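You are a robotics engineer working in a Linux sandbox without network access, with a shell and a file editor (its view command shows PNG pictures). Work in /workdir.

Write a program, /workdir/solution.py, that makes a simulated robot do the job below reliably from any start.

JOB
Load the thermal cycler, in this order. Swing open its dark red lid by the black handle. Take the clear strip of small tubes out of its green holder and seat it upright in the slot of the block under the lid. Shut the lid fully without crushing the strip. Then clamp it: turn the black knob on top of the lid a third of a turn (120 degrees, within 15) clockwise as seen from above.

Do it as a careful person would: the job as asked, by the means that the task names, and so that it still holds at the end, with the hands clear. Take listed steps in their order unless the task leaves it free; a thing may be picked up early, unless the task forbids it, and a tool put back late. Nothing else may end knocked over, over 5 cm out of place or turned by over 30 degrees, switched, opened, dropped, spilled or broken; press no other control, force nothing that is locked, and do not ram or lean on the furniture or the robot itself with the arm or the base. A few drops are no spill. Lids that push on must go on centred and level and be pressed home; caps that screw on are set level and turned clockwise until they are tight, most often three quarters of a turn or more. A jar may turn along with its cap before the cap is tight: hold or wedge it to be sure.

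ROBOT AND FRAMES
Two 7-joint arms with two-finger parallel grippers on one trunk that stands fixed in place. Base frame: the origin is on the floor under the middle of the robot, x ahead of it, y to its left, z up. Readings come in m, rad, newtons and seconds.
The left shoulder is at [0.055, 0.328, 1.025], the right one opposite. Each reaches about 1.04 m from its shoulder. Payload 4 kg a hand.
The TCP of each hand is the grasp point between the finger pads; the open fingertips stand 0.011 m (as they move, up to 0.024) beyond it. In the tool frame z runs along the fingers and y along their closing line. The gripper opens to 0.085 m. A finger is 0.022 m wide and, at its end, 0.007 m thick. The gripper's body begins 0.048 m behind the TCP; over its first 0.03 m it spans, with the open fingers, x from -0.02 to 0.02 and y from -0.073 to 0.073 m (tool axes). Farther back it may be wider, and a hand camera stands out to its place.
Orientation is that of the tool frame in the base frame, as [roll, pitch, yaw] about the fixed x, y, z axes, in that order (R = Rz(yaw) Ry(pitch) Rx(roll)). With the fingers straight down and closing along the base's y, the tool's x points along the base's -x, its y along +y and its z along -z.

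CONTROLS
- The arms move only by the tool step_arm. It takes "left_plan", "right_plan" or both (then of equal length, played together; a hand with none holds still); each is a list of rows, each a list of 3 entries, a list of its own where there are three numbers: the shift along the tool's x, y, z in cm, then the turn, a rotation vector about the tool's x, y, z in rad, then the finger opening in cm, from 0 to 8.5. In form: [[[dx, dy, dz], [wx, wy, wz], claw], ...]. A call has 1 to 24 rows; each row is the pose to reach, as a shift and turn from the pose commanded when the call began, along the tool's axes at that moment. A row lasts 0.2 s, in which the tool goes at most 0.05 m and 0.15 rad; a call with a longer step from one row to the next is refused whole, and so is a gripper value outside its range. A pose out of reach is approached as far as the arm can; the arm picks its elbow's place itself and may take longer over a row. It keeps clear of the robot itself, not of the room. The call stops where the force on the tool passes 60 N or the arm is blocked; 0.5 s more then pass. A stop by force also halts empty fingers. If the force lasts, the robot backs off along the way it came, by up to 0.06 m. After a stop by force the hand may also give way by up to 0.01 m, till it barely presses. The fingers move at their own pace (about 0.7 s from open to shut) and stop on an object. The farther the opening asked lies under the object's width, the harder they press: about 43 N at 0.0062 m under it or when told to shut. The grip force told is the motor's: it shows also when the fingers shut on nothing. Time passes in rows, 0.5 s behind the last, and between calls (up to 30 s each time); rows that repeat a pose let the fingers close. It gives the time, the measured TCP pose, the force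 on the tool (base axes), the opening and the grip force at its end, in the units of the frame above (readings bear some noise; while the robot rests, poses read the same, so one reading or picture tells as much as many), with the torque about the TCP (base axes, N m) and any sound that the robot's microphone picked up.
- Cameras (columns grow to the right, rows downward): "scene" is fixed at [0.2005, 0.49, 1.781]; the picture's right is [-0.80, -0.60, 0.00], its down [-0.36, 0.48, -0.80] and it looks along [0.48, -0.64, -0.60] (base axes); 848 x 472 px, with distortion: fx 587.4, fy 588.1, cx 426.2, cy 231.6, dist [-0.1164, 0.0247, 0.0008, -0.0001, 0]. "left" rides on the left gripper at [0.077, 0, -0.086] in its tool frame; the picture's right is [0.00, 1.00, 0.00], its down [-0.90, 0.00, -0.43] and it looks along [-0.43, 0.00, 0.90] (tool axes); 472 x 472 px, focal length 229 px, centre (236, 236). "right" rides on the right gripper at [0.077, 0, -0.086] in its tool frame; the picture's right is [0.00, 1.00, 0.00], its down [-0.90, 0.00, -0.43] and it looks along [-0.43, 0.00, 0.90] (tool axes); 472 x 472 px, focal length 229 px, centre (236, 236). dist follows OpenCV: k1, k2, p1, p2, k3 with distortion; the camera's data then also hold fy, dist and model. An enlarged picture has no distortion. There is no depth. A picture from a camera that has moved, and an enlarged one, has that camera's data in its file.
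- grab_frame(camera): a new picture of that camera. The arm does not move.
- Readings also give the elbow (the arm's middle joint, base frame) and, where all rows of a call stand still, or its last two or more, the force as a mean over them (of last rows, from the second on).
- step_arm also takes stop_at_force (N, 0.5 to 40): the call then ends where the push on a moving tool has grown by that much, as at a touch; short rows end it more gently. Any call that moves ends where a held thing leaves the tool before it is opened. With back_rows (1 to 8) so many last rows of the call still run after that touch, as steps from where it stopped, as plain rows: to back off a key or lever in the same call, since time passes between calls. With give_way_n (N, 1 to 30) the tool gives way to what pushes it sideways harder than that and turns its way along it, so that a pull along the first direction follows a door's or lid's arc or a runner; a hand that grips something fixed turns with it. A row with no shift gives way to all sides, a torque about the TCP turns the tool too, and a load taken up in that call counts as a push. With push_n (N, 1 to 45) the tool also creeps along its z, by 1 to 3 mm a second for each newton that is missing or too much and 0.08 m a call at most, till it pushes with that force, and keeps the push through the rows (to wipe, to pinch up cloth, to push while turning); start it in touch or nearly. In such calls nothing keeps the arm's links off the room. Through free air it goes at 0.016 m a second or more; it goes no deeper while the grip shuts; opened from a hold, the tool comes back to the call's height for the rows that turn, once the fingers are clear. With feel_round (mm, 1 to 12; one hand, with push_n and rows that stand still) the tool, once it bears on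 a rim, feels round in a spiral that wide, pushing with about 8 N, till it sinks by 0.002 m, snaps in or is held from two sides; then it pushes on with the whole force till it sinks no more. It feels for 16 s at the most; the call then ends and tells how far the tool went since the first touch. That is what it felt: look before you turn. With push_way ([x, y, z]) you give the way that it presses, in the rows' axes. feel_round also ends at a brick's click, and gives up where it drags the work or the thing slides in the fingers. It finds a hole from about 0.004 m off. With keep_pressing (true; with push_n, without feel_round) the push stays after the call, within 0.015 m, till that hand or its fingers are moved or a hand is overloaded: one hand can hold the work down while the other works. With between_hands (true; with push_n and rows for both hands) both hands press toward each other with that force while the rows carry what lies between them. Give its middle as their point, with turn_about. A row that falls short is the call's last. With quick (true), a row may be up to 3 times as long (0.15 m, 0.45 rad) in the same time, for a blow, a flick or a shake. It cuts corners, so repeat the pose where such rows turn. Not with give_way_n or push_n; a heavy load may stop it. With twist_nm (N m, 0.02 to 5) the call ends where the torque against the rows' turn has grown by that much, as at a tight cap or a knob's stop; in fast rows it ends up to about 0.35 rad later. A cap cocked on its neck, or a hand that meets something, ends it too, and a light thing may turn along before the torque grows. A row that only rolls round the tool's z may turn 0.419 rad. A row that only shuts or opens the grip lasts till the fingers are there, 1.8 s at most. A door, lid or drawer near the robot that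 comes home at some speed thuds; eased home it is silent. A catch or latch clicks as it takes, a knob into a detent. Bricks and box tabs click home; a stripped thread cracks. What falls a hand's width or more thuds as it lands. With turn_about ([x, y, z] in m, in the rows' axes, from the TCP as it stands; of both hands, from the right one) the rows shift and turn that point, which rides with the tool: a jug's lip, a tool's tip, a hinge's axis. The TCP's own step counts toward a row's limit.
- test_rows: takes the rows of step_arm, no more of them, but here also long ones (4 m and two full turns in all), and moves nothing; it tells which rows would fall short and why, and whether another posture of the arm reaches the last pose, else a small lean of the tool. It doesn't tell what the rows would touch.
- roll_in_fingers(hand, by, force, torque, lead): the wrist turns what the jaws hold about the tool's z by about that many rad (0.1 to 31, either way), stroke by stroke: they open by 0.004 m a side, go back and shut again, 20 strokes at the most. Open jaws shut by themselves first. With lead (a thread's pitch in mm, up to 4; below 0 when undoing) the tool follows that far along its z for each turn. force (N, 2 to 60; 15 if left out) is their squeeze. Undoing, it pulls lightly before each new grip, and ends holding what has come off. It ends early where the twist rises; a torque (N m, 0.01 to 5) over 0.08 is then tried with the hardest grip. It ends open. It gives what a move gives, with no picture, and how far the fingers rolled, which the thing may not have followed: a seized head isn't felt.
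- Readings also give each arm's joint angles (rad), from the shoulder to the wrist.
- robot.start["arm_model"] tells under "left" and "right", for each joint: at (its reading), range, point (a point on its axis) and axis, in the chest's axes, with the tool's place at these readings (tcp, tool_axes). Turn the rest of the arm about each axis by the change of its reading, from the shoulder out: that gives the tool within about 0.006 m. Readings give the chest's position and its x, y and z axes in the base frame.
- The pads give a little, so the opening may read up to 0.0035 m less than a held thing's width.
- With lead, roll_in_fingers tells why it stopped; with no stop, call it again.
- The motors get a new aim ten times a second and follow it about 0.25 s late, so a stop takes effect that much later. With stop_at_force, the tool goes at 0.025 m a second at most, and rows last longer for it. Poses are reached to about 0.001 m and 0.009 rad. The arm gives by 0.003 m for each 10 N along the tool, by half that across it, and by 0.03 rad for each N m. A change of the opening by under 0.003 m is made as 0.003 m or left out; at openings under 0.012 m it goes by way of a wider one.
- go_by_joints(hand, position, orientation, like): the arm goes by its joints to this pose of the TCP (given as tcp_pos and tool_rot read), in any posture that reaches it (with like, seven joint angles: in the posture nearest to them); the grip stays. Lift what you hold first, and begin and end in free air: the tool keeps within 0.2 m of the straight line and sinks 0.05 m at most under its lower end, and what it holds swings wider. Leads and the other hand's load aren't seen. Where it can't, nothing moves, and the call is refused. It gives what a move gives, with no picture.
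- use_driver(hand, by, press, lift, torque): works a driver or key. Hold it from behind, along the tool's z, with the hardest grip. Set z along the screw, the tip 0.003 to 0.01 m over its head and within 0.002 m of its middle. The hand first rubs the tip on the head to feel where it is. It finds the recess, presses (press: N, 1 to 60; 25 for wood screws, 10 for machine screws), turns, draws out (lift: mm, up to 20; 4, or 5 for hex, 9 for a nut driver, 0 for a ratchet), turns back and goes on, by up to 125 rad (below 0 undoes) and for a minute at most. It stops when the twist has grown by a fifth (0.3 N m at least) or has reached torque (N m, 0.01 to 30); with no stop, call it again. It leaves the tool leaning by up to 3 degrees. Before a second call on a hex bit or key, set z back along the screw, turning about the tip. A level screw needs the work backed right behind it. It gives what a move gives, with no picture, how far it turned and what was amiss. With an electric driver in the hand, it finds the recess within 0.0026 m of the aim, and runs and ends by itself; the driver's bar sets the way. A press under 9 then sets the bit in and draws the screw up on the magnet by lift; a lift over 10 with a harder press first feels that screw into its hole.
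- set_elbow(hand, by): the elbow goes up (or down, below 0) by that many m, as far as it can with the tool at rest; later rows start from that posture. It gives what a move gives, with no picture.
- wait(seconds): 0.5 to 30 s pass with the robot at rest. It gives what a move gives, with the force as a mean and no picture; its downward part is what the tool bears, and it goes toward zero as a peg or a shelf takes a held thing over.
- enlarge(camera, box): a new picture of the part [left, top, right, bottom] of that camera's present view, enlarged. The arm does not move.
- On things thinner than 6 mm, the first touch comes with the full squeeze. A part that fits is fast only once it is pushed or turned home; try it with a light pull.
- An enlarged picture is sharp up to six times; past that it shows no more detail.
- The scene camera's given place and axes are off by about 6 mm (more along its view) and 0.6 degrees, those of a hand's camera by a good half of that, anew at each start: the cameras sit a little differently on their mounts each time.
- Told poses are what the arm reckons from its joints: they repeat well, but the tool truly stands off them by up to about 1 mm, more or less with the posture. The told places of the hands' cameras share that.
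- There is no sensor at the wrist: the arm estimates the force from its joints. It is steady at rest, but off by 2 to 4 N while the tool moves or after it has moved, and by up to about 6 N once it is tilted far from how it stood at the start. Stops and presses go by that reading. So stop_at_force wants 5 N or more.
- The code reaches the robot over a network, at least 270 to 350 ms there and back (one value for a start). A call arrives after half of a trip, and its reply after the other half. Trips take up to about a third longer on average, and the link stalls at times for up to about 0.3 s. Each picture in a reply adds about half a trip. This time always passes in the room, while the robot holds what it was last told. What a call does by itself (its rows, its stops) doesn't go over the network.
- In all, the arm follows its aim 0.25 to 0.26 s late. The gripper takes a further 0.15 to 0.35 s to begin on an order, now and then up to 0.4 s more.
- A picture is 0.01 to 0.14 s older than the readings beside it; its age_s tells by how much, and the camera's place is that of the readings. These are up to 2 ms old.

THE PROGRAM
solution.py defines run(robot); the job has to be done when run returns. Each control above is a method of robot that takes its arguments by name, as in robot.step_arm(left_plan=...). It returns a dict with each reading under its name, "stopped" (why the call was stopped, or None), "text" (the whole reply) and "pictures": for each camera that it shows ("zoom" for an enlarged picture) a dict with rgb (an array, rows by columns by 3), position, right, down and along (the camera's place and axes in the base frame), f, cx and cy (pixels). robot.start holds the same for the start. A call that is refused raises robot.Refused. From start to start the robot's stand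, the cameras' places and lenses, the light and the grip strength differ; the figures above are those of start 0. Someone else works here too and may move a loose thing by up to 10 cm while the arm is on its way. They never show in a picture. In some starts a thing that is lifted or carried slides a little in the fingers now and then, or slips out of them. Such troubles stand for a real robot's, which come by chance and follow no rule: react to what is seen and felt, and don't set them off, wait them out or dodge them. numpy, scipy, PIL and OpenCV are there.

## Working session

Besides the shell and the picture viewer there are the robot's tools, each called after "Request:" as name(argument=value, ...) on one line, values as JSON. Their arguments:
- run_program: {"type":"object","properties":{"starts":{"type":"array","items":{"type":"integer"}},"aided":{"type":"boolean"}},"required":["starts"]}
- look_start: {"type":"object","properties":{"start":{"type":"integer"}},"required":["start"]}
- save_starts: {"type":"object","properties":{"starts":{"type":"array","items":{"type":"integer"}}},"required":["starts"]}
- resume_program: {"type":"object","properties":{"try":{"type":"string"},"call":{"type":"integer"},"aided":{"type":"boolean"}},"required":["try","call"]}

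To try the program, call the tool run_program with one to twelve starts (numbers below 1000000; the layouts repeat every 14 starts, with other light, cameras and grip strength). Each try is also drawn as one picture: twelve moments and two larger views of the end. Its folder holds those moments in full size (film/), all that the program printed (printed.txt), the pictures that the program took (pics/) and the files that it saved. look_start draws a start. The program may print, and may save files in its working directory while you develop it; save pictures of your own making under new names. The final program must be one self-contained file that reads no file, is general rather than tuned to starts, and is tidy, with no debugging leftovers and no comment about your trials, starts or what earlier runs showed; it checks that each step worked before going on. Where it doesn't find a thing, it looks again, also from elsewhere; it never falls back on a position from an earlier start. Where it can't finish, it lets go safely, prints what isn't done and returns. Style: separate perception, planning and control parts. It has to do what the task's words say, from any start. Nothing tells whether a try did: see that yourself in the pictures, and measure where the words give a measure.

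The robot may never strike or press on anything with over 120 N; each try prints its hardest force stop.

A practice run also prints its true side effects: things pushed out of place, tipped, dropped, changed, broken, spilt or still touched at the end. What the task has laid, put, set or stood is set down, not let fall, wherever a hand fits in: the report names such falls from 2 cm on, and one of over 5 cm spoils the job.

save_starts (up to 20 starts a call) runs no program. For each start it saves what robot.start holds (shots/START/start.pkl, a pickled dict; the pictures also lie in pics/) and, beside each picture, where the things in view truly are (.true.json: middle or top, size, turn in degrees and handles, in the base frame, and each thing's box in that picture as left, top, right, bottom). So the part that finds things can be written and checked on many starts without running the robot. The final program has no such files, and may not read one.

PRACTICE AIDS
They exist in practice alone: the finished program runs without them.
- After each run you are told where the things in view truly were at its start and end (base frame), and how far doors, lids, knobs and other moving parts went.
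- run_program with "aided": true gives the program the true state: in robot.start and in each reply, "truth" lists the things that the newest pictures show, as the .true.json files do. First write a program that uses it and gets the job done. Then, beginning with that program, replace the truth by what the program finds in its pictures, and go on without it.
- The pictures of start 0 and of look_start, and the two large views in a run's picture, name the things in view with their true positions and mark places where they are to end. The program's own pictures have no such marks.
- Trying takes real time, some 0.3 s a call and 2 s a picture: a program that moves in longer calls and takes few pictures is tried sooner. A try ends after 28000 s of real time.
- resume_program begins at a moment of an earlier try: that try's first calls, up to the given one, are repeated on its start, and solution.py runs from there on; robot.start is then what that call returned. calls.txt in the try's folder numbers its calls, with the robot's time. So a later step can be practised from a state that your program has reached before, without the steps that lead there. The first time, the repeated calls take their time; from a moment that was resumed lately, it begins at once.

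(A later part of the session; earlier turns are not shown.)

Request:
run_program(starts=[0,2,3,4,5,6,7,8,9,10,11,12], aided=true)

```text
start 0: the program ran to its end; ended at 154 s after 90 calls; force stops 0; side effects: none; picture: runs/005_start0/film.png
truly, at the start (base frame, m): cycler lid middle [0.849, 0.09, 1.078], turned to -0.0 degrees (shut 0.0, open 95.0); reaction tube strip middle [0.56, -0.15, 0.929], turned -90.0 degrees; cycler clamp knob middle [0.85, 0.09, 1.108], turned to 0.0 degrees (shut 0.0, open 120.0); cuvette middle [0.59, 0.332, 0.939], turned -90.0 degrees; cuvette middle [0.59, 0.368, 0.939], turned -90.0 degrees; cuvette middle [0.59, 0.296, 0.939], turned -90.0 degrees; cuvette middle [0.59, 0.404, 0.939], turned -90.0 degrees; cuvette rack middle [0.59, 0.35, 0.921], turned -90.0 degrees; strip holder middle [0.56, -0.15, 0.917], turned -90.0 degrees; cycler cycles dial middle [0.643, 0.17, 0.981], turned to 0.0 degrees (shut 0.0, open 120.0); gel tank volts dial middle [0.72, -0.475, 0.985], turned to 0.0 degrees (shut 0.0, open 120.0); gel tank lid middle [0.745, -0.35, 0.976], turned to -0.0 degrees (shut 0.0, open 105.0); gel tank run button middle [0.72, -0.54, 0.978], slid to -0.0 (shut 0.0, open 0.004)
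truly, at the end (base frame, m): cycler lid middle [0.849, 0.09, 1.078], turned to -0.0 degrees (shut 0.0, open 95.0); cycler clamp knob middle [0.85, 0.09, 1.108], turned to 120.0 degrees (shut 0.0, open 120.0); cycler start button middle [0.652, 0.095, 0.98], slid to -0.0 (shut 0.0, open 0.004); cycler stop button middle [0.652, 0.045, 0.98], slid to -0.0 (shut 0.0, open 0.004); cycler cycles dial middle [0.643, 0.17, 0.981], turned to 0.0 degrees (shut 0.0, open 120.0); cycler power switch middle [0.653, -0.008, 0.983], turned to 7.0 degrees (shut -7.0, open 7.0); thermal cycler middle [0.81, 0.09, 0.982], turned -90.0 degrees; strip holder middle [0.56, -0.15, 0.917], turned -90.0 degrees; cuvette rack middle [0.59, 0.35, 0.921], turned -90.0 degrees; gel tray middle [0.59, -0.71, 0.925], turned -90.0 degrees; cuvette middle [0.59, 0.404, 0.939], turned -90.0 degrees; glass beaker middle [0.85, -0.16, 0.965], turned -90.0 degrees; tip box lid middle [0.9, 0.3, 0.962], turned -82.0 degrees
truly, parts that move: cycler lid turns from 0 (shut) to 95 (open) degrees: -0 at the start, -0 to 76.1 on the way, -0 at the end; cycler clamp knob turns from 0 (shut) to 120 (open) degrees: 0 at the start, 0 to 120 on the way, 120 at the end; cycler cycles dial turns from 0 (shut) to 120 (open) degrees: 0 at the start, 0 to 0 on the way, 0 at the end; gel tank volts dial turns from 0 (shut) to 120 (open) degrees: 0 at the start, 0 to 0 on the way, 0 at the end; gel tank lid turns from 0 (shut) to 105 (open) degrees: -0 at the start, -0 to -0 on the way, -0 at the end; gel tank run button slides from 0 (shut) to 4 (open) mm: -0 at the start, -0 to -0 on the way, -0 at the end; cycler power switch turns from -7 (shut) to 7 (open) degrees: 7 at the start, 7 to 7 on the way, 7 at the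 end; cycler start button slides from 0 (shut) to 4 (open) mm: -0 at the start, -0 to -0 on the way, -0 at the end

start 2: the program ran to its end; ended at 154 s after 90 calls; force stops 0; side effects: none; picture: runs/005_start2/film.png
truly, at the start (base frame, m): cycler lid middle [0.899, 0.14, 1.078], turned to -0.0 degrees (shut 0.0, open 95.0); reaction tube strip middle [0.61, -0.1, 0.929], turned -90.0 degrees; cycler clamp knob middle [0.9, 0.14, 1.108], turned to 0.0 degrees (shut 0.0, open 120.0); cuvette middle [0.64, 0.346, 0.939], turned -90.0 degrees; cuvette middle [0.64, 0.382, 0.939], turned -90.0 degrees; cuvette middle [0.64, 0.418, 0.939], turned -90.0 degrees; cuvette rack middle [0.64, 0.4, 0.921], turned -90.0 degrees; cuvette middle [0.64, 0.454, 0.939], turned -90.0 degrees; cycler cycles dial middle [0.693, 0.22, 0.981], turned to 0.0 degrees (shut 0.0, open 120.0); strip holder middle [0.61, -0.1, 0.917], turned -90.0 degrees; gel tank volts dial middle [0.77, -0.425, 0.985], turned to 0.0 degrees (shut 0.0, open 120.0); photometer power switch middle [0.696, 0.58, 0.97], turned to 7.0 degrees (shut -7.0, open 7.0); gel tank lid middle [0.795, -0.3, 0.976], turned to -0.0 degrees (shut 0.0, open 105.0)
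truly, at the end (base frame, m): cycler lid middle [0.899, 0.14, 1.078], turned to -0.0 degrees (shut 0.0, open 95.0); cycler clamp knob middle [0.9, 0.14, 1.108], turned to 119.5 degrees (shut 0.0, open 120.0); cycler start button middle [0.702, 0.145, 0.98], slid to -0.0 (shut 0.0, open 0.004); cycler stop button middle [0.702, 0.095, 0.98], slid to -0.0 (shut 0.0, open 0.004); cycler cycles dial middle [0.693, 0.22, 0.981], turned to 0.0 degrees (shut 0.0, open 120.0); cycler power switch middle [0.703, 0.042, 0.983], turned to 7.0 degrees (shut -7.0, open 7.0); thermal cycler middle [0.86, 0.14, 0.982], turned -90.0 degrees; cuvette middle [0.64, 0.346, 0.939], turned -90.0 degrees; cuvette middle [0.64, 0.382, 0.939], turned -90.0 degrees; strip holder middle [0.61, -0.1, 0.917], turned -90.0 degrees; cuvette middle [0.64, 0.418, 0.939], turned -90.0 degrees; cuvette rack middle [0.64, 0.4, 0.921], turned -90.0 degrees; cuvette middle [0.64, 0.454, 0.939], turned -90.0 degrees; glass beaker middle [0.9, -0.11, 0.965], turned -90.0 degrees; tip box lid middle [0.95, 0.35, 0.962], turned -82.0 degrees; gel tray middle [0.64, -0.66, 0.925], turned -90.0 degrees
truly, parts that move: cycler lid turns from 0 (shut) to 95 (open) degrees: -0 at the start, -0 to 75.1 on the way, -0 at the end; cycler clamp knob turns from 0 (shut) to 120 (open) degrees: 0 at the start, 0 to 119.5 on the way, 119.5 at the end; cycler cycles dial turns from 0 (shut) to 120 (open) degrees: 0 at the start, 0 to 0 on the way, 0 at the end; gel tank volts dial turns from 0 (shut) to 120 (open) degrees: 0 at the start, 0 to 0 on the way, 0 at the end; photometer power switch turns from -7 (shut) to 7 (open) degrees: 7 at the start, 7 to 7 on the way, 7 at the end; gel tank lid turns from 0 (shut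) to 105 (open) degrees: -0 at the start, -0 to -0 on the way, -0 at the end; cycler power switch turns from -7 (shut) to 7 (open) degrees: 7 at the start, 7 to 7 on the way, 7 at the end; cycler start button slides from 0 (shut) to 4 (open) mm: -0 at the start, -0 to -0 on the way, -0 at the end

start 3: the program ran to its end; ended at 160 s after 90 calls; force stops 0; side effects: none; picture: runs/005_start3/film.png
truly, at the start (base frame, m): cycler lid middle [0.849, 0.09, 1.078], turned to -0.0 degrees (shut 0.0, open 95.0); reaction tube strip middle [0.56, -0.15, 0.929], turned -90.0 degrees; cycler clamp knob middle [0.85, 0.09, 1.108], turned to 0.0 degrees (shut 0.0, open 120.0); cuvette middle [0.59, 0.332, 0.939], turned -90.0 degrees; cuvette middle [0.59, 0.368, 0.939], turned -90.0 degrees; cuvette middle [0.59, 0.296, 0.939], turned -90.0 degrees; cuvette middle [0.59, 0.404, 0.939], turned -90.0 degrees; cuvette rack middle [0.59, 0.35, 0.921], turned -90.0 degrees; strip holder middle [0.56, -0.15, 0.917], turned -90.0 degrees; cycler cycles dial middle [0.643, 0.17, 0.981], turned to 0.0 degrees (shut 0.0, open 120.0); cycler start button middle [0.652, 0.095, 0.98], slid to -0.0 (shut 0.0, open 0.004); gel tank volts dial middle [0.72, -0.475, 0.985], turned to 0.0 degrees (shut 0.0, open 120.0); gel tank lid middle [0.745, -0.35, 0.976], turned to -0.0 degrees (shut 0.0, open 105.0); cycler stop button middle [0.652, 0.045, 0.98], slid to -0.0 (shut 0.0, open 0.004); gel tank run button middle [0.72, -0.54, 0.978], slid to -0.0 (shut 0.0, open 0.004)
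truly, at the end (base frame, m): cycler lid middle [0.849, 0.09, 1.078], turned to -0.0 degrees (shut 0.0, open 95.0); cycler clamp knob middle [0.85, 0.09, 1.108], turned to 119.8 degrees (shut 0.0, open 120.0); cycler start button middle [0.652, 0.095, 0.98], slid to -0.0 (shut 0.0, open 0.004); cycler stop button middle [0.652, 0.045, 0.98], slid to -0.0 (shut 0.0, open 0.004); cycler cycles dial middle [0.643, 0.17, 0.981], turned to 0.0 degrees (shut 0.0, open 120.0); cycler power switch middle [0.653, -0.008, 0.983], turned to 7.0 degrees (shut -7.0, open 7.0); thermal cycler middle [0.81, 0.09, 0.982], turned -90.0 degrees; strip holder middle [0.56, -0.15, 0.917], turned -90.0 degrees; cuvette rack middle [0.59, 0.35, 0.921], turned -90.0 degrees; gel tray middle [0.59, -0.71, 0.925], turned -90.0 degrees; glass beaker middle [0.85, -0.16, 0.965], turned -90.0 degrees; tip box lid middle [0.9, 0.3, 0.962], turned -82.0 degrees
truly, parts that move: cycler lid turns from 0 (shut) to 95 (open) degrees: -0 at the start, -0 to 75.8 on the way, -0 at the end; cycler clamp knob turns from 0 (shut) to 120 (open) degrees: 0 at the start, 0 to 119.8 on the way, 119.8 at the end; cycler cycles dial turns from 0 (shut) to 120 (open) degrees: 0 at the start, 0 to 0 on the way, 0 at the end; cycler start button slides from 0 (shut) to 4 (open) mm: -0 at the start, -0 to -0 on the way, -0 at the end; gel tank volts dial turns from 0 (shut) to 120 (open) degrees: 0 at the start, 0 to 0 on the way, 0 at the end; gel tank lid turns from 0 (shut) to 105 (open) degrees: -0 at the start, -0 to -0 on the way, -0 at the end; cycler stop button slides from 0 (shut) to 4 (open) mm: -0 at the start, -0 to -0 on the way, -0 at the end; gel tank run button slides from 0 (shut) to 4 (open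) mm: -0 at the start, -0 to -0 on the way, -0 at the end

start 4: the program ran to its end; ended at 146 s after 90 calls; force stops 0; side effects: none; picture: runs/005_start4/film.png
truly, at the start (base frame, m): cycler lid middle [0.899, 0.09, 1.078], turned to -0.0 degrees (shut 0.0, open 95.0); reaction tube strip middle [0.61, -0.15, 0.929], turned -90.0 degrees; cycler clamp knob middle [0.9, 0.09, 1.108], turned to 0.0 degrees (shut 0.0, open 120.0); cuvette middle [0.64, 0.332, 0.939], turned -90.0 degrees; cuvette middle [0.64, 0.368, 0.939], turned -90.0 degrees; cuvette middle [0.64, 0.296, 0.939], turned -90.0 degrees; cuvette middle [0.64, 0.404, 0.939], turned -90.0 degrees; cuvette rack middle [0.64, 0.35, 0.921], turned -90.0 degrees; strip holder middle [0.61, -0.15, 0.917], turned -90.0 degrees; cycler cycles dial middle [0.693, 0.17, 0.981], turned to 0.0 degrees (shut 0.0, open 120.0); photometer power switch middle [0.696, 0.53, 0.97], turned to 7.0 degrees (shut -7.0, open 7.0); cycler start button middle [0.702, 0.095, 0.98], slid to -0.0 (shut 0.0, open 0.004); gel tank volts dial middle [0.77, -0.475, 0.985], turned to 0.0 degrees (shut 0.0, open 120.0); gel tank lid middle [0.795, -0.35, 0.976], turned to -0.0 degrees (shut 0.0, open 105.0)
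truly, at the end (base frame, m): cycler lid middle [0.899, 0.09, 1.078], turned to -0.0 degrees (shut 0.0, open 95.0); cycler clamp knob middle [0.9, 0.09, 1.108], turned to 120.0 degrees (shut 0.0, open 120.0); cycler start button middle [0.702, 0.095, 0.98], slid to -0.0 (shut 0.0, open 0.004); cycler stop button middle [0.702, 0.045, 0.98], slid to -0.0 (shut 0.0, open 0.004); cycler cycles dial middle [0.693, 0.17, 0.981], turned to 0.0 degrees (shut 0.0, open 120.0); cycler power switch middle [0.703, -0.008, 0.983], turned to 7.0 degrees (shut -7.0, open 7.0); thermal cycler middle [0.86, 0.09, 0.982], turned -90.0 degrees; cuvette middle [0.64, 0.296, 0.939], turned -90.0 degrees; cuvette middle [0.64, 0.332, 0.939], turned -90.0 degrees; strip holder middle [0.61, -0.15, 0.917], turned -90.0 degrees; cuvette rack middle [0.64, 0.35, 0.921], turned -90.0 degrees; cuvette middle [0.64, 0.404, 0.939], turned -90.0 degrees; glass beaker middle [0.9, -0.16, 0.965], turned -90.0 degrees; tip box lid middle [0.95, 0.3, 0.962], turned -82.0 degrees
truly, parts that move: cycler lid turns from 0 (shut) to 95 (open) degrees: -0 at the start, -0 to 76 on the way, -0 at the end; cycler clamp knob turns from 0 (shut) to 120 (open) degrees: 0 at the start, 0 to 120 on the way, 120 at the end; cycler cycles dial turns from 0 (shut) to 120 (open) degrees: 0 at the start, 0 to 0 on the way, 0 at the end; photometer power switch turns from -7 (shut) to 7 (open) degrees: 7 at the start, 7 to 7 on the way, 7 at the end; cycler start button slides from 0 (shut) to 4 (open) mm: -0 at the start, -0 to -0 on the way, -0 at the end; gel tank volts dial turns from 0 (shut) to 120 (open) degrees: 0 at the start, 0 to 0 on the way, 0 at the end; gel tank lid turns from 0 (shut) to 105 (open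) degrees: -0 at the start, -0 to -0 on the way, -0 at the end; cycler stop button slides from 0 (shut) to 4 (open) mm: -0 at the start, -0 to -0 on the way, -0 at the end

start 5: the program ran to its end; ended at 162 s after 90 calls; force stops 0; side effects: none; picture: runs/005_start5/film.png
truly, at the start (base frame, m): cycler lid middle [0.899, 0.14, 1.078], turned to -0.0 degrees (shut 0.0, open 95.0); reaction tube strip middle [0.61, -0.1, 0.929], turned -90.0 degrees; cycler clamp knob middle [0.9, 0.14, 1.108], turned to 0.0 degrees (shut 0.0, open 120.0); cuvette middle [0.64, 0.346, 0.939], turned -90.0 degrees; cuvette middle [0.64, 0.382, 0.939], turned -90.0 degrees; cuvette middle [0.64, 0.418, 0.939], turned -90.0 degrees; cuvette rack middle [0.64, 0.4, 0.921], turned -90.0 degrees; cuvette middle [0.64, 0.454, 0.939], turned -90.0 degrees; cycler cycles dial middle [0.693, 0.22, 0.981], turned to 0.0 degrees (shut 0.0, open 120.0); strip holder middle [0.61, -0.1, 0.917], turned -90.0 degrees; cycler start button middle [0.702, 0.145, 0.98], slid to -0.0 (shut 0.0, open 0.004); gel tank volts dial middle [0.77, -0.425, 0.985], turned to 0.0 degrees (shut 0.0, open 120.0); cycler stop button middle [0.702, 0.095, 0.98], slid to -0.0 (shut 0.0, open 0.004); photometer power switch middle [0.696, 0.58, 0.97], turned to 7.0 degrees (shut -7.0, open 7.0); gel tank lid middle [0.795, -0.3, 0.976], turned to -0.0 degrees (shut 0.0, open 105.0)
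truly, at the end (base frame, m): cycler lid middle [0.899, 0.14, 1.078], turned to -0.0 degrees (shut 0.0, open 95.0); cycler clamp knob middle [0.9, 0.14, 1.108], turned to 120.0 degrees (shut 0.0, open 120.0); cycler start button middle [0.702, 0.145, 0.98], slid to -0.0 (shut 0.0, open 0.004); cycler stop button middle [0.702, 0.095, 0.98], slid to -0.0 (shut 0.0, open 0.004); cycler cycles dial middle [0.693, 0.22, 0.981], turned to 0.0 degrees (shut 0.0, open 120.0); cycler power switch middle [0.703, 0.042, 0.983], turned to 7.0 degrees (shut -7.0, open 7.0); thermal cycler middle [0.86, 0.14, 0.982], turned -90.0 degrees; cuvette middle [0.64, 0.346, 0.939], turned -90.0 degrees; cuvette middle [0.64, 0.382, 0.939], turned -90.0 degrees; strip holder middle [0.61, -0.1, 0.917], turned -90.0 degrees; cuvette rack middle [0.64, 0.4, 0.921], turned -90.0 degrees; glass beaker middle [0.9, -0.11, 0.965], turned -90.0 degrees; tip box lid middle [0.95, 0.35, 0.962], turned -82.0 degrees; gel tray middle [0.64, -0.66, 0.925], turned -90.0 degrees
truly, parts that move: cycler lid turns from 0 (shut) to 95 (open) degrees: -0 at the start, -0 to 78.1 on the way, -0 at the end; cycler clamp knob turns from 0 (shut) to 120 (open) degrees: 0 at the start, 0 to 120 on the way, 120 at the end; cycler cycles dial turns from 0 (shut) to 120 (open) degrees: 0 at the start, 0 to 0 on the way, 0 at the end; cycler start button slides from 0 (shut) to 4 (open) mm: -0 at the start, -0 to -0 on the way, -0 at the end; gel tank volts dial turns from 0 (shut) to 120 (open) degrees: 0 at the start, 0 to 0 on the way, 0 at the end; cycler stop button slides from 0 (shut) to 4 (open) mm: -0 at the start, -0 to -0 on the way, -0 at the end; photometer power switch turns from -7 (shut) to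 7 (open) degrees: 7 at the start, 7 to 7 on the way, 7 at the end; gel tank lid turns from 0 (shut) to 105 (open) degrees: -0 at the start, -0 to -0 on the way, -0 at the end

start 6: the program ran to its end; ended at 155 s after 90 calls; force stops 0; side effects: none; picture: runs/005_start6/film.png
truly, at the start (base frame, m): cycler lid middle [0.849, 0.09, 1.078], turned to -0.0 degrees (shut 0.0, open 95.0); reaction tube strip middle [0.56, -0.15, 0.929], turned -90.0 degrees; cycler clamp knob middle [0.85, 0.09, 1.108], turned to 0.0 degrees (shut 0.0, open 120.0); cuvette middle [0.59, 0.332, 0.939], turned -90.0 degrees; cuvette middle [0.59, 0.368, 0.939], turned -90.0 degrees; cuvette middle [0.59, 0.296, 0.939], turned -90.0 degrees; cuvette middle [0.59, 0.404, 0.939], turned -90.0 degrees; cuvette rack middle [0.59, 0.35, 0.921], turned -90.0 degrees; strip holder middle [0.56, -0.15, 0.917], turned -90.0 degrees; cycler cycles dial middle [0.643, 0.17, 0.981], turned to 0.0 degrees (shut 0.0, open 120.0); photometer power switch middle [0.646, 0.53, 0.97], turned to 7.0 degrees (shut -7.0, open 7.0); gel tank volts dial middle [0.72, -0.475, 0.985], turned to 0.0 degrees (shut 0.0, open 120.0); gel tank lid middle [0.745, -0.35, 0.976], turned to -0.0 degrees (shut 0.0, open 105.0); gel tank run button middle [0.72, -0.54, 0.978], slid to -0.0 (shut 0.0, open 0.004)
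truly, at the end (base frame, m): cycler lid middle [0.849, 0.09, 1.078], turned to -0.0 degrees (shut 0.0, open 95.0); cycler clamp knob middle [0.85, 0.09, 1.108], turned to 119.0 degrees (shut 0.0, open 120.0); cycler start button middle [0.652, 0.095, 0.98], slid to -0.0 (shut 0.0, open 0.004); cycler stop button middle [0.652, 0.045, 0.98], slid to -0.0 (shut 0.0, open 0.004); cycler cycles dial middle [0.643, 0.17, 0.981], turned to 0.0 degrees (shut 0.0, open 120.0); cycler power switch middle [0.653, -0.008, 0.983], turned to 7.0 degrees (shut -7.0, open 7.0); thermal cycler middle [0.81, 0.09, 0.982], turned -90.0 degrees; strip holder middle [0.56, -0.15, 0.917], turned -90.0 degrees; cuvette rack middle [0.59, 0.35, 0.921], turned -90.0 degrees; gel tray middle [0.59, -0.71, 0.925], turned -90.0 degrees; glass beaker middle [0.85, -0.16, 0.965], turned -90.0 degrees; tip box lid middle [0.9, 0.3, 0.962], turned -82.0 degrees
truly, parts that move: cycler lid turns from 0 (shut) to 95 (open) degrees: -0 at the start, -0 to 76.1 on the way, -0 at the end; cycler clamp knob turns from 0 (shut) to 120 (open) degrees: 0 at the start, 0 to 119 on the way, 119 at the end; cycler cycles dial turns from 0 (shut) to 120 (open) degrees: 0 at the start, 0 to 0 on the way, 0 at the end; photometer power switch turns from -7 (shut) to 7 (open) degrees: 7 at the start, 7 to 7 on the way, 7 at the end; gel tank volts dial turns from 0 (shut) to 120 (open) degrees: 0 at the start, 0 to 0 on the way, 0 at the end; gel tank lid turns from 0 (shut) to 105 (open) degrees: -0 at the start, -0 to -0 on the way, -0 at the end; gel tank run button slides from 0 (shut) to 4 (open) mm: -0 at the start, -0 to -0 on the way, -0 at the end; cycler start button slides from 0 (shut) to 4 (open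) mm: -0 at the start, -0 to -0 on the way, -0 at the end

start 7: the program ran to its end; ended at 160 s after 90 calls; force stops 0; side effects: none; picture: runs/005_start7/film.png
truly, at the start (base frame, m): cycler lid middle [0.899, 0.09, 1.078], turned to -0.0 degrees (shut 0.0, open 95.0); reaction tube strip middle [0.61, -0.15, 0.929], turned -90.0 degrees; cycler clamp knob middle [0.9, 0.09, 1.108], turned to 0.0 degrees (shut 0.0, open 120.0); cuvette middle [0.64, 0.332, 0.939], turned -90.0 degrees; cuvette middle [0.64, 0.368, 0.939], turned -90.0 degrees; cuvette middle [0.64, 0.296, 0.939], turned -90.0 degrees; cuvette middle [0.64, 0.404, 0.939], turned -90.0 degrees; cuvette rack middle [0.64, 0.35, 0.921], turned -90.0 degrees; strip holder middle [0.61, -0.15, 0.917], turned -90.0 degrees; cycler cycles dial middle [0.693, 0.17, 0.981], turned to 0.0 degrees (shut 0.0, open 120.0); photometer power switch middle [0.696, 0.53, 0.97], turned to 7.0 degrees (shut -7.0, open 7.0); cycler start button middle [0.702, 0.095, 0.98], slid to -0.0 (shut 0.0, open 0.004); gel tank volts dial middle [0.77, -0.475, 0.985], turned to 0.0 degrees (shut 0.0, open 120.0); gel tank lid middle [0.795, -0.35, 0.976], turned to -0.0 degrees (shut 0.0, open 105.0)
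truly, at the end (base frame, m): cycler lid middle [0.899, 0.09, 1.078], turned to -0.0 degrees (shut 0.0, open 95.0); cycler clamp knob middle [0.9, 0.09, 1.108], turned to 118.3 degrees (shut 0.0, open 120.0); cycler start button middle [0.702, 0.095, 0.98], slid to -0.0 (shut 0.0, open 0.004); cycler stop button middle [0.702, 0.045, 0.98], slid to -0.0 (shut 0.0, open 0.004); cycler cycles dial middle [0.693, 0.17, 0.981], turned to 0.0 degrees (shut 0.0, open 120.0); cycler power switch middle [0.703, -0.008, 0.983], turned to 7.0 degrees (shut -7.0, open 7.0); thermal cycler middle [0.86, 0.09, 0.982], turned -90.0 degrees; cuvette middle [0.64, 0.296, 0.939], turned -90.0 degrees; cuvette middle [0.64, 0.332, 0.939], turned -90.0 degrees; strip holder middle [0.61, -0.15, 0.917], turned -90.0 degrees; cuvette middle [0.64, 0.368, 0.939], turned -90.0 degrees; cuvette rack middle [0.64, 0.35, 0.921], turned -90.0 degrees; cuvette middle [0.64, 0.404, 0.939], turned -90.0 degrees; glass beaker middle [0.9, -0.16, 0.965], turned -90.0 degrees; tip box lid middle [0.95, 0.3, 0.962], turned -82.0 degrees
truly, parts that move: cycler lid turns from 0 (shut) to 95 (open) degrees: -0 at the start, -0 to 75 on the way, -0 at the end; cycler clamp knob turns from 0 (shut) to 120 (open) degrees: 0 at the start, 0 to 118.3 on the way, 118.3 at the end; cycler cycles dial turns from 0 (shut) to 120 (open) degrees: 0 at the start, 0 to 0 on the way, 0 at the end; photometer power switch turns from -7 (shut) to 7 (open) degrees: 7 at the start, 7 to 7 on the way, 7 at the end; cycler start button slides from 0 (shut) to 4 (open) mm: -0 at the start, -0 to -0 on the way, -0 at the end; gel tank volts dial turns from 0 (shut) to 120 (open) degrees: 0 at the start, 0 to 0 on the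 way, 0 at the end; gel tank lid turns from 0 (shut) to 105 (open) degrees: -0 at the start, -0 to -0 on the way, -0 at the end; cycler stop button slides from 0 (shut) to 4 (open) mm: -0 at the start, -0 to -0 on the way, -0 at the end

start 8: the program ran to its end; ended at 155 s after 90 calls; force stops 0; side effects: none; picture: runs/005_start8/film.png
truly, at the start (base frame, m): cycler lid middle [0.899, 0.14, 1.078], turned to -0.0 degrees (shut 0.0, open 95.0); reaction tube strip middle [0.61, -0.1, 0.929], turned -90.0 degrees; cycler clamp knob middle [0.9, 0.14, 1.108], turned to 0.0 degrees (shut 0.0, open 120.0); cuvette middle [0.64, 0.346, 0.939], turned -90.0 degrees; cuvette middle [0.64, 0.382, 0.939], turned -90.0 degrees; cuvette middle [0.64, 0.418, 0.939], turned -90.0 degrees; cuvette rack middle [0.64, 0.4, 0.921], turned -90.0 degrees; cuvette middle [0.64, 0.454, 0.939], turned -90.0 degrees; cycler cycles dial middle [0.693, 0.22, 0.981], turned to 0.0 degrees (shut 0.0, open 120.0); strip holder middle [0.61, -0.1, 0.917], turned -90.0 degrees; cycler start button middle [0.702, 0.145, 0.98], slid to -0.0 (shut 0.0, open 0.004); gel tank volts dial middle [0.77, -0.425, 0.985], turned to 0.0 degrees (shut 0.0, open 120.0); cycler stop button middle [0.702, 0.095, 0.98], slid to -0.0 (shut 0.0, open 0.004); photometer power switch middle [0.696, 0.58, 0.97], turned to 7.0 degrees (shut -7.0, open 7.0); gel tank lid middle [0.795, -0.3, 0.976], turned to -0.0 degrees (shut 0.0, open 105.0)
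truly, at the end (base frame, m): cycler lid middle [0.899, 0.14, 1.078], turned to -0.0 degrees (shut 0.0, open 95.0); cycler clamp knob middle [0.9, 0.14, 1.108], turned to 119.4 degrees (shut 0.0, open 120.0); cycler start button middle [0.702, 0.145, 0.98], slid to -0.0 (shut 0.0, open 0.004); cycler stop button middle [0.702, 0.095, 0.98], slid to -0.0 (shut 0.0, open 0.004); cycler cycles dial middle [0.693, 0.22, 0.981], turned to 0.0 degrees (shut 0.0, open 120.0); cycler power switch middle [0.703, 0.042, 0.983], turned to 7.0 degrees (shut -7.0, open 7.0); thermal cycler middle [0.86, 0.14, 0.982], turned -90.0 degrees; cuvette middle [0.64, 0.346, 0.939], turned -90.0 degrees; cuvette middle [0.64, 0.382, 0.939], turned -90.0 degrees; strip holder middle [0.61, -0.1, 0.917], turned -90.0 degrees; cuvette middle [0.64, 0.418, 0.939], turned -90.0 degrees; cuvette rack middle [0.64, 0.4, 0.921], turned -90.0 degrees; glass beaker middle [0.9, -0.11, 0.965], turned -90.0 degrees; tip box lid middle [0.95, 0.35, 0.962], turned -82.0 degrees; gel tray middle [0.64, -0.66, 0.925], turned -90.0 degrees
truly, parts that move: cycler lid turns from 0 (shut) to 95 (open) degrees: -0 at the start, -0 to 76 on the way, -0 at the end; cycler clamp knob turns from 0 (shut) to 120 (open) degrees: 0 at the start, 0 to 119.4 on the way, 119.4 at the end; cycler cycles dial turns from 0 (shut) to 120 (open) degrees: 0 at the start, 0 to 0 on the way, 0 at the end; cycler start button slides from 0 (shut) to 4 (open) mm: -0 at the start, -0 to -0 on the way, -0 at the end; gel tank volts dial turns from 0 (shut) to 120 (open) degrees: 0 at the start, 0 to 0 on the way, 0 at the end; cycler stop button slides from 0 (shut) to 4 (open) mm: -0 at the start, -0 to -0 on the way, -0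 at the end; photometer power switch turns from -7 (shut) to 7 (open) degrees: 7 at the start, 7 to 7 on the way, 7 at the end; gel tank lid turns from 0 (shut) to 105 (open) degrees: -0 at the start, -0 to -0 on the way, -0 at the end

start 9: the program ran to its end; ended at 155 s after 90 calls; force stops 0; side effects: none; picture: runs/005_start9/film.png
truly, at the start (base frame, m): cycler lid middle [0.849, 0.09, 1.078], turned to -0.0 degrees (shut 0.0, open 95.0); reaction tube strip middle [0.56, -0.15, 0.929], turned -90.0 degrees; cycler clamp knob middle [0.85, 0.09, 1.108], turned to 0.0 degrees (shut 0.0, open 120.0); cuvette middle [0.59, 0.332, 0.939], turned -90.0 degrees; cuvette middle [0.59, 0.368, 0.939], turned -90.0 degrees; cuvette middle [0.59, 0.296, 0.939], turned -90.0 degrees; cuvette middle [0.59, 0.404, 0.939], turned -90.0 degrees; cuvette rack middle [0.59, 0.35, 0.921], turned -90.0 degrees; strip holder middle [0.56, -0.15, 0.917], turned -90.0 degrees; cycler cycles dial middle [0.643, 0.17, 0.981], turned to 0.0 degrees (shut 0.0, open 120.0); cycler start button middle [0.652, 0.095, 0.98], slid to -0.0 (shut 0.0, open 0.004); gel tank volts dial middle [0.72, -0.475, 0.985], turned to 0.0 degrees (shut 0.0, open 120.0); gel tank lid middle [0.745, -0.35, 0.976], turned to -0.0 degrees (shut 0.0, open 105.0); photometer read button middle [0.635, 0.62, 0.961], slid to -0.0 (shut 0.0, open 0.004); cycler stop button middle [0.652, 0.045, 0.98], slid to -0.0 (shut 0.0, open 0.004); gel tank run button middle [0.72, -0.54, 0.978], slid to -0.0 (shut 0.0, open 0.004)
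truly, at the end (base frame, m): cycler lid middle [0.849, 0.09, 1.078], turned to -0.0 degrees (shut 0.0, open 95.0); cycler clamp knob middle [0.85, 0.09, 1.108], turned to 119.6 degrees (shut 0.0, open 120.0); cycler start button middle [0.652, 0.095, 0.98], slid to -0.0 (shut 0.0, open 0.004); cycler stop button middle [0.652, 0.045, 0.98], slid to -0.0 (shut 0.0, open 0.004); cycler cycles dial middle [0.643, 0.17, 0.981], turned to 0.0 degrees (shut 0.0, open 120.0); cycler power switch middle [0.653, -0.008, 0.983], turned to 7.0 degrees (shut -7.0, open 7.0); thermal cycler middle [0.81, 0.09, 0.982], turned -90.0 degrees; strip holder middle [0.56, -0.15, 0.917], turned -90.0 degrees; cuvette rack middle [0.59, 0.35, 0.921], turned -90.0 degrees; gel tray middle [0.59, -0.71, 0.925], turned -90.0 degrees; cuvette middle [0.59, 0.404, 0.939], turned -90.0 degrees; glass beaker middle [0.85, -0.16, 0.965], turned -90.0 degrees; tip box lid middle [0.9, 0.3, 0.962], turned -82.0 degrees
truly, parts that move: cycler lid turns from 0 (shut) to 95 (open) degrees: -0 at the start, -0 to 76.5 on the way, -0 at the end; cycler clamp knob turns from 0 (shut) to 120 (open) degrees: 0 at the start, 0 to 119.6 on the way, 119.6 at the end; cycler cycles dial turns from 0 (shut) to 120 (open) degrees: 0 at the start, 0 to 0 on the way, 0 at the end; cycler start button slides from 0 (shut) to 4 (open) mm: -0 at the start, -0 to -0 on the way, -0 at the end; gel tank volts dial turns from 0 (shut) to 120 (open) degrees: 0 at the start, 0 to 0 on the way, 0 at the end; gel tank lid turns from 0 (shut) to 105 (open) degrees: -0 at the start, -0 to -0 on the way, -0 at the end; photometer read button slides from 0 (shut) to 4 (open) mm: -0 at the start, -0 to -0 on the way, -0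 at the end; cycler stop button slides from 0 (shut) to 4 (open) mm: -0 at the start, -0 to -0 on the way, -0 at the end

start 10: the program ran to its end; ended at 158 s after 90 calls; force stops 0; side effects: none; picture: runs/005_start10/film.png
truly, at the start (base frame, m): cycler lid middle [0.899, 0.09, 1.078], turned to -0.0 degrees (shut 0.0, open 95.0); reaction tube strip middle [0.61, -0.15, 0.929], turned -90.0 degrees; cycler clamp knob middle [0.9, 0.09, 1.108], turned to 0.0 degrees (shut 0.0, open 120.0); cuvette middle [0.64, 0.332, 0.939], turned -90.0 degrees; cuvette middle [0.64, 0.368, 0.939], turned -90.0 degrees; cuvette middle [0.64, 0.296, 0.939], turned -90.0 degrees; cuvette middle [0.64, 0.404, 0.939], turned -90.0 degrees; cuvette rack middle [0.64, 0.35, 0.921], turned -90.0 degrees; strip holder middle [0.61, -0.15, 0.917], turned -90.0 degrees; cycler cycles dial middle [0.693, 0.17, 0.981], turned to 0.0 degrees (shut 0.0, open 120.0); photometer power switch middle [0.696, 0.53, 0.97], turned to 7.0 degrees (shut -7.0, open 7.0); cycler start button middle [0.702, 0.095, 0.98], slid to -0.0 (shut 0.0, open 0.004); gel tank volts dial middle [0.77, -0.475, 0.985], turned to 0.0 degrees (shut 0.0, open 120.0); gel tank lid middle [0.795, -0.35, 0.976], turned to -0.0 degrees (shut 0.0, open 105.0)
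truly, at the end (base frame, m): cycler lid middle [0.899, 0.09, 1.078], turned to -0.0 degrees (shut 0.0, open 95.0); cycler clamp knob middle [0.9, 0.09, 1.108], turned to 118.9 degrees (shut 0.0, open 120.0); cycler start button middle [0.702, 0.095, 0.98], slid to -0.0 (shut 0.0, open 0.004); cycler stop button middle [0.702, 0.045, 0.98], slid to -0.0 (shut 0.0, open 0.004); cycler cycles dial middle [0.693, 0.17, 0.981], turned to 0.0 degrees (shut 0.0, open 120.0); cycler power switch middle [0.703, -0.008, 0.983], turned to 7.0 degrees (shut -7.0, open 7.0); thermal cycler middle [0.86, 0.09, 0.982], turned -90.0 degrees; cuvette middle [0.64, 0.296, 0.939], turned -90.0 degrees; cuvette middle [0.64, 0.332, 0.939], turned -90.0 degrees; strip holder middle [0.61, -0.15, 0.917], turned -90.0 degrees; cuvette rack middle [0.64, 0.35, 0.921], turned -90.0 degrees; cuvette middle [0.64, 0.404, 0.939], turned -90.0 degrees; glass beaker middle [0.9, -0.16, 0.965], turned -90.0 degrees; tip box lid middle [0.95, 0.3, 0.962], turned -82.0 degrees
truly, parts that move: cycler lid turns from 0 (shut) to 95 (open) degrees: -0 at the start, -0 to 75.3 on the way, -0 at the end; cycler clamp knob turns from 0 (shut) to 120 (open) degrees: 0 at the start, 0 to 118.9 on the way, 118.9 at the end; cycler cycles dial turns from 0 (shut) to 120 (open) degrees: 0 at the start, 0 to 0 on the way, 0 at the end; photometer power switch turns from -7 (shut) to 7 (open) degrees: 7 at the start, 7 to 7 on the way, 7 at the end; cycler start button slides from 0 (shut) to 4 (open) mm: -0 at the start, -0 to -0 on the way, -0 at the end; gel tank volts dial turns from 0 (shut) to 120 (open) degrees: 0 at the start, 0 to 0 on the way, 0 at the end; gel tank lid turns from 0 (shut) to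 105 (open) degrees: -0 at the start, -0 to -0 on the way, -0 at the end; cycler stop button slides from 0 (shut) to 4 (open) mm: -0 at the start, -0 to -0 on the way, -0 at the end

start 11: the program ran to its end; ended at 87 s after 50 calls; force stops 0; side effects: strip on the floor; picture: runs/005_start11/film.png
truly, at the start (base frame, m): cycler lid middle [0.899, 0.14, 1.078], turned to -0.0 degrees (shut 0.0, open 95.0); reaction tube strip middle [0.61, -0.1, 0.929], turned -90.0 degrees; cycler clamp knob middle [0.9, 0.14, 1.108], turned to 0.0 degrees (shut 0.0, open 120.0); cuvette middle [0.64, 0.346, 0.939], turned -90.0 degrees; cuvette middle [0.64, 0.382, 0.939], turned -90.0 degrees; cuvette middle [0.64, 0.418, 0.939], turned -90.0 degrees; cuvette rack middle [0.64, 0.4, 0.921], turned -90.0 degrees; cuvette middle [0.64, 0.454, 0.939], turned -90.0 degrees; cycler cycles dial middle [0.693, 0.22, 0.981], turned to 0.0 degrees (shut 0.0, open 120.0); strip holder middle [0.61, -0.1, 0.917], turned -90.0 degrees; cycler start button middle [0.702, 0.145, 0.98], slid to -0.0 (shut 0.0, open 0.004); gel tank volts dial middle [0.77, -0.425, 0.985], turned to 0.0 degrees (shut 0.0, open 120.0); cycler stop button middle [0.702, 0.095, 0.98], slid to -0.0 (shut 0.0, open 0.004); gel tank lid middle [0.795, -0.3, 0.976], turned to -0.0 degrees (shut 0.0, open 105.0)
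truly, at the end (base frame, m): cycler lid middle [1.021, 0.14, 1.168], turned to 77.2 degrees (shut 0.0, open 95.0); cycler block top [0.89, 0.14, 1.043], turned -90.0 degrees; strip holder middle [0.61, -0.1, 0.917], turned -90.0 degrees; cycler power switch middle [0.703, 0.042, 0.983], turned to 7.0 degrees (shut -7.0, open 7.0); cycler stop button middle [0.702, 0.095, 0.98], slid to -0.0 (shut 0.0, open 0.004); cycler start button middle [0.702, 0.145, 0.98], slid to -0.0 (shut 0.0, open 0.004); gel tank lid middle [0.795, -0.3, 0.976], turned to -0.0 degrees (shut 0.0, open 105.0); glass beaker middle [0.9, -0.11, 0.965], turned -90.0 degrees; cycler cycles dial middle [0.693, 0.22, 0.981], turned to 0.0 degrees (shut 0.0, open 120.0); gel tank volts dial middle [0.77, -0.425, 0.985], turned to 0.0 degrees (shut 0.0, open 120.0); thermal cycler middle [0.86, 0.14, 0.982], turned -90.0 degrees; gel tray middle [0.64, -0.66, 0.925], turned -90.0 degrees
truly, parts that move: cycler lid turns from 0 (shut) to 95 (open) degrees: -0 at the start, -0 to 77.2 on the way, 77.2 at the end; cycler clamp knob turns from 0 (shut) to 120 (open) degrees: 0 at the start, 0 to 0 on the way, 0 at the end; cycler cycles dial turns from 0 (shut) to 120 (open) degrees: 0 at the start, 0 to 0 on the way, 0 at the end; cycler start button slides from 0 (shut) to 4 (open) mm: -0 at the start, -0 to -0 on the way, -0 at the end; gel tank volts dial turns from 0 (shut) to 120 (open) degrees: 0 at the start, 0 to 0 on the way, 0 at the end; cycler stop button slides from 0 (shut) to 4 (open) mm: -0 at the start, -0 to -0 on the way, -0 at the end; gel tank lid turns from 0 (shut) to 105 (open) degrees: -0 at the start, -0 to -0 on the way, -0 at the end; cycler power switch turns from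 -7 (shut) to 7 (open) degrees: 7 at the start, 7 to 7 on the way, 7 at the end

start 12: the program ran to its end; ended at 160 s after 90 calls; force stops 0; side effects: none; picture: runs/005_start12/film.png
truly, at the start (base frame, m): cycler lid middle [0.899, 0.14, 1.078], turned to -0.0 degrees (shut 0.0, open 95.0); reaction tube strip middle [0.61, -0.1, 0.929], turned -90.0 degrees; cycler clamp knob middle [0.9, 0.14, 1.108], turned to 0.0 degrees (shut 0.0, open 120.0); cuvette middle [0.64, 0.346, 0.939], turned -90.0 degrees; cuvette middle [0.64, 0.382, 0.939], turned -90.0 degrees; cuvette middle [0.64, 0.418, 0.939], turned -90.0 degrees; cuvette rack middle [0.64, 0.4, 0.921], turned -90.0 degrees; cuvette middle [0.64, 0.454, 0.939], turned -90.0 degrees; cycler cycles dial middle [0.693, 0.22, 0.981], turned to 0.0 degrees (shut 0.0, open 120.0); strip holder middle [0.61, -0.1, 0.917], turned -90.0 degrees; cycler start button middle [0.702, 0.145, 0.98], slid to -0.0 (shut 0.0, open 0.004); gel tank volts dial middle [0.77, -0.425, 0.985], turned to 0.0 degrees (shut 0.0, open 120.0); cycler stop button middle [0.702, 0.095, 0.98], slid to -0.0 (shut 0.0, open 0.004); photometer power switch middle [0.696, 0.58, 0.97], turned to 7.0 degrees (shut -7.0, open 7.0); gel tank lid middle [0.795, -0.3, 0.976], turned to -0.0 degrees (shut 0.0, open 105.0)
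truly, at the end (base frame, m): cycler lid middle [0.899, 0.14, 1.078], turned to -0.0 degrees (shut 0.0, open 95.0); cycler clamp knob middle [0.9, 0.14, 1.108], turned to 120.0 degrees (shut 0.0, open 120.0); cycler start button middle [0.702, 0.145, 0.98], slid to -0.0 (shut 0.0, open 0.004); cycler stop button middle [0.702, 0.095, 0.98], slid to -0.0 (shut 0.0, open 0.004); cycler cycles dial middle [0.693, 0.22, 0.981], turned to 0.0 degrees (shut 0.0, open 120.0); cycler power switch middle [0.703, 0.042, 0.983], turned to 7.0 degrees (shut -7.0, open 7.0); thermal cycler middle [0.86, 0.14, 0.982], turned -90.0 degrees; cuvette middle [0.64, 0.346, 0.939], turned -90.0 degrees; cuvette middle [0.64, 0.382, 0.939], turned -90.0 degrees; strip holder middle [0.61, -0.1, 0.917], turned -90.0 degrees; cuvette middle [0.64, 0.418, 0.939], turned -90.0 degrees; cuvette rack middle [0.64, 0.4, 0.921], turned -90.0 degrees; glass beaker middle [0.9, -0.11, 0.965], turned -90.0 degrees; tip box lid middle [0.95, 0.35, 0.962], turned -82.0 degrees; gel tray middle [0.64, -0.66, 0.925], turned -90.0 degrees
truly, parts that move: cycler lid turns from 0 (shut) to 95 (open) degrees: -0 at the start, -0 to 75.9 on the way, -0 at the end; cycler clamp knob turns from 0 (shut) to 120 (open) degrees: 0 at the start, 0 to 120 on the way, 120 at the end; cycler cycles dial turns from 0 (shut) to 120 (open) degrees: 0 at the start, 0 to 0 on the way, 0 at the end; cycler start button slides from 0 (shut) to 4 (open) mm: -0 at the start, -0 to -0 on the way, -0 at the end; gel tank volts dial turns from 0 (shut) to 120 (open) degrees: 0 at the start, 0 to 0 on the way, 0 at the end; cycler stop button slides from 0 (shut) to 4 (open) mm: -0 at the start, -0 to -0 on the way, -0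 at the end; photometer power switch turns from -7 (shut) to 7 (open) degrees: 7 at the start, 7 to 7 on the way, 7 at the end; gel tank lid turns from 0 (shut) to 105 (open) degrees: -0 at the start, -0 to -0 on the way, -0 at the end
```

```bash
cd /workdir/runs; grep -A40 '^grip.*w 0.07' 005_start11/log.txt | grep -v 'strip holder' | sed 's/q \[.*\] stop/stop/' | cut -c1-300; for i in 0 2 3 4 5 6 7 8 9 10 12; do echo "== $i" $(grep -E '^    (grip|lift|up|front|above|hover|in) reaction' 005_start$i/log.txt | sed -E 's/.*\], (-?[0-9.]+), ([0-9]+), .*rel (.*)/\2\3/' | tr -s ' ') $(grep -E '^(lift|opened)' 005_start$i/log.txt | sed -E 's/.*(F \[[^]]*\]).* w ([0-9.]+ [0-9.]+).*/\1 \2/'); done; grep -h "^     " 005*/log.txt | sort | uniq -c
```

```text
grip t 71.5 p [0.6082, -0.1001, 0.9463] z [ 0.818  0.001 -0.575] F [0.6, -0.4, 1.0] T [0.16, 0.09, 0.21] w 0.076 19.7 stop None
    grip reaction tube strip ([0.61, -0.101, 0.929], -90.0, 0, [0.914, 0.944]) rel [ 0.0018 -0.0009 -0.0173]
lift t 74.1 p [0.6077, -0.1001, 0.9864] z [ 0.819  0.001 -0.574] F [-1.7, -0.9, 2.3] T [0.21, 0.08, 0.21] w 0.076 19.3 stop None
    lift reaction tube strip ([0.61, -0.101, 0.969], -90.0, 0, [0.954, 0.984]) rel [ 0.0023 -0.0009 -0.0174]
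up t 76.6 p [0.6087, -0.0998, 1.1305] z [ 0.818  0.004 -0.575] F [-0.4, -0.7, 1.5] T [0.16, 0.04, 0.1] w 0.0727 0.1 stop stopped in row 5 (left hand): the held thing left the tool; the commanded pose is now the measured one
      ['heard: thud', 'stopped in row 5 (left hand): the held thing left the tool; the commanded pose is now the measured one']
    up reaction tube strip ([0.503, -0.08, 0.017], -117.0, 105, [0.004, 0.029]) rel [-0.1057  0.0198 -1.1135]
front t 79.9 p [0.7123, 0.1401, 1.1301] z [ 0.818  0.    -0.575] F [0.0, -0.9, 1.5] T [0.22, -0.06, 0.22] w 0.0736 0.0 stop None
      ['heard: thud']
    front reaction tube strip ([0.585, -0.049, 0.003], 172.0, 90, [0.0, 0.007]) rel [-0.1273 -0.1891 -1.1271]
above t 82.5 p [0.888, 0.1394, 1.1084] z [ 0.819 -0.004 -0.574] F [-0.4, -3.2, 2.4] T [0.37, 0.15, 0.49] w 0.0736 0.0 stop None
    above reaction tube strip ([0.585, -0.049, 0.003], 172.0, 90, [0.0, 0.007]) rel [-0.303  -0.1884 -1.1054]
    lost reaction tube strip ([0.585, -0.049, 0.003], 172.0, 90, [0.0, 0.007]) rel [ 0.0051  0.0517 -1.1755]
== 0 0[ 0.0021 -0.0014 -0.0164] 0[ 0.002 -0.0014 -0.0164] 0[ 0.0017 -0.001 -0.0161] 0[ 0.0031 -0.001 -0.0162] 1[ 0.0025 -0.0006 -0.0188] 1[ 0.003 -0.0004 -0.0184] 1[ 0.0029 -0.0011 -0.0188] F [-7.5, -3.7, -7.5] 0.0088 25.2 F [-3.0, -2.5, -2.6] 0.0759 16.3
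== 2 0[ 0.0016 0. -0.0169] 0[ 0.0015 0.0005 -0.0172] 0[ 0.0016 0.0001 -0.0173] 0[ 0.0028 0.0011 -0.0181] 0[ 0.0019 0.0006 -0.018 ] 0[ 0.0016 0.0004 -0.0177] 0[ 0.0019 -0.0001 -0.0176] F [-2.8, 4.0, -1.5] 0.0088 23.4 F [0.2, 2.6, 0.0] 0.076 16.7
== 3 0[ 0.002 0.0005 -0.0165] 0[ 0.0018 0. -0.0166] 0[ 0.0024 0.0005 -0.017 ] 1[ 0.0026 0.0005 -0.0163] 0[ 0.0019 0.0001 -0.0162] 0[ 0.0026 0.0004 -0.017 ] 0[ 0.0023 -0.0002 -0.0169] F [-2.5, 2.2, -0.2] 0.0088 33.1 F [1.2, -1.7, 0.9] 0.0762 16.4
== 4 0[ 0.0018 -0.0011 -0.0176] 0[ 0.002 -0.0014 -0.018 ] 1[ 0.002 -0.0005 -0.0182] 1[ 0.0019 -0.0007 -0.0179] 0[ 0.0025 -0.0012 -0.0175] 0[ 0.0022 -0.0011 -0.017 ] 0[ 0.0019 -0.0007 -0.0176] F [-1.5, 3.8, -1.7] 0.0088 24.2 F [-0.2, 2.2, 0.6] 0.0759 19.1
== 5 0[ 0.002 -0.0002 -0.0159] 0[ 0.0022 -0.0005 -0.0163] 0[ 0.0012 -0.0002 -0.0165] 1[ 0.0021 0.0017 -0.0158] 0[ 0.0014 0.0006 -0.0171] 1[ 0.0027 0.0003 -0.0167] 0[ 0.0018 0.0004 -0.0167] F [-1.7, 6.5, -7.3] 0.009 26.5 F [1.3, 1.9, -0.4] 0.076 16.8
== 6 0[ 0.0022 0.0006 -0.0164] 0[ 0.0024 0.001 -0.017 ] 1[ 0.002 0. -0.0188] 1[ 0.002 0.0002 -0.0187] 1[ 0.0024 0.0003 -0.0189] 1[ 0.0031 0.0007 -0.0184] 1[ 0.0023 0.0005 -0.0188] F [-1.5, -1.5, -9.7] 0.0088 39.4 F [1.6, -3.0, -2.5] 0.076 15.7
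== 7 0[ 0.0025 0.0004 -0.0166] 0[ 0.0025 0.0008 -0.0168] 0[ 0.0017 0.0001 -0.017 ] 0[ 0.0028 0.0002 -0.0174] 0[ 0.0024 0.0006 -0.0185] 0[ 0.0026 0.0009 -0.0194] 0[ 0.0023 -0.0001 -0.0189] F [-7.6, 6.9, 0.6] 0.0084 28.3 F [-2.5, 2.3, -3.2] 0.0759 16.5
== 8 0[ 0.0017 -0.0004 -0.0164] 0[ 0.0021 -0.0001 -0.0166] 0[ 0.0022 -0.0006 -0.0166] 1[ 0.0021 -0.0007 -0.0171] 1[ 0.0017 -0.0007 -0.0176] 1[ 0.0016 0.0005 -0.0172] 1[ 0.0019 -0.0004 -0.018 ] F [-3.8, -3.1, -6.1] 0.0089 34.2 F [-3.2, 1.5, -1.3] 0.076 16.4
== 9 0[ 0.0024 0.0003 -0.0152] 0[ 0.0031 0.0002 -0.0149] 0[ 0.002 -0.0001 -0.0151] 0[ 0.0034 0.0015 -0.0157] 0[ 0.0022 0.0005 -0.0143] 1[ 0.0021 0.0006 -0.0154] 0[ 0.0029 -0.0001 -0.0151] F [-3.2, 2.4, -8.9] 0.009 28.2 F [-0.6, -0.7, -2.9] 0.076 17.4
== 10 0[ 0.0014 0.0008 -0.0172] 0[ 0.0018 0.0005 -0.017 ] 0[ 0.0019 0.0006 -0.0168] 0[ 0.0023 0.0011 -0.0178] 0[ 0.0012 -0.0006 -0.0176] 0[ 0.0014 -0.0005 -0.0172] 0[ 0.0017 0.0005 -0.0175] F [-3.0, 2.8, 1.3] 0.0083 23.1 F [0.2, 0.4, 2.6] 0.0759 17.8
== 12 0[ 0.0018 0.0008 -0.0161] 0[ 0.0023 0.0004 -0.0158] 0[ 0.0025 0.0003 -0.0161] 0[ 0.0019 0.0003 -0.0167] 0[ 0.0017 0.0004 -0.0167] 0[ 0.0021 0.0007 -0.0164] 0[ 0.0019 0.0004 -0.0166] F [-3.0, -1.0, -5.1] 0.0087 27.5 F [1.0, 0.7, 0.0] 0.0759 16.1
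      3       ["stopped in row 10 (left hand): the force on the tool changed by as much as was asked; the commanded pose now lies on the row's line, as far along as the tool got"]
      1       ['heard: thud', 'stopped in row 5 (left hand): the held thing left the tool; the commanded pose is now the measured one']
      2       ['heard: thud']
```

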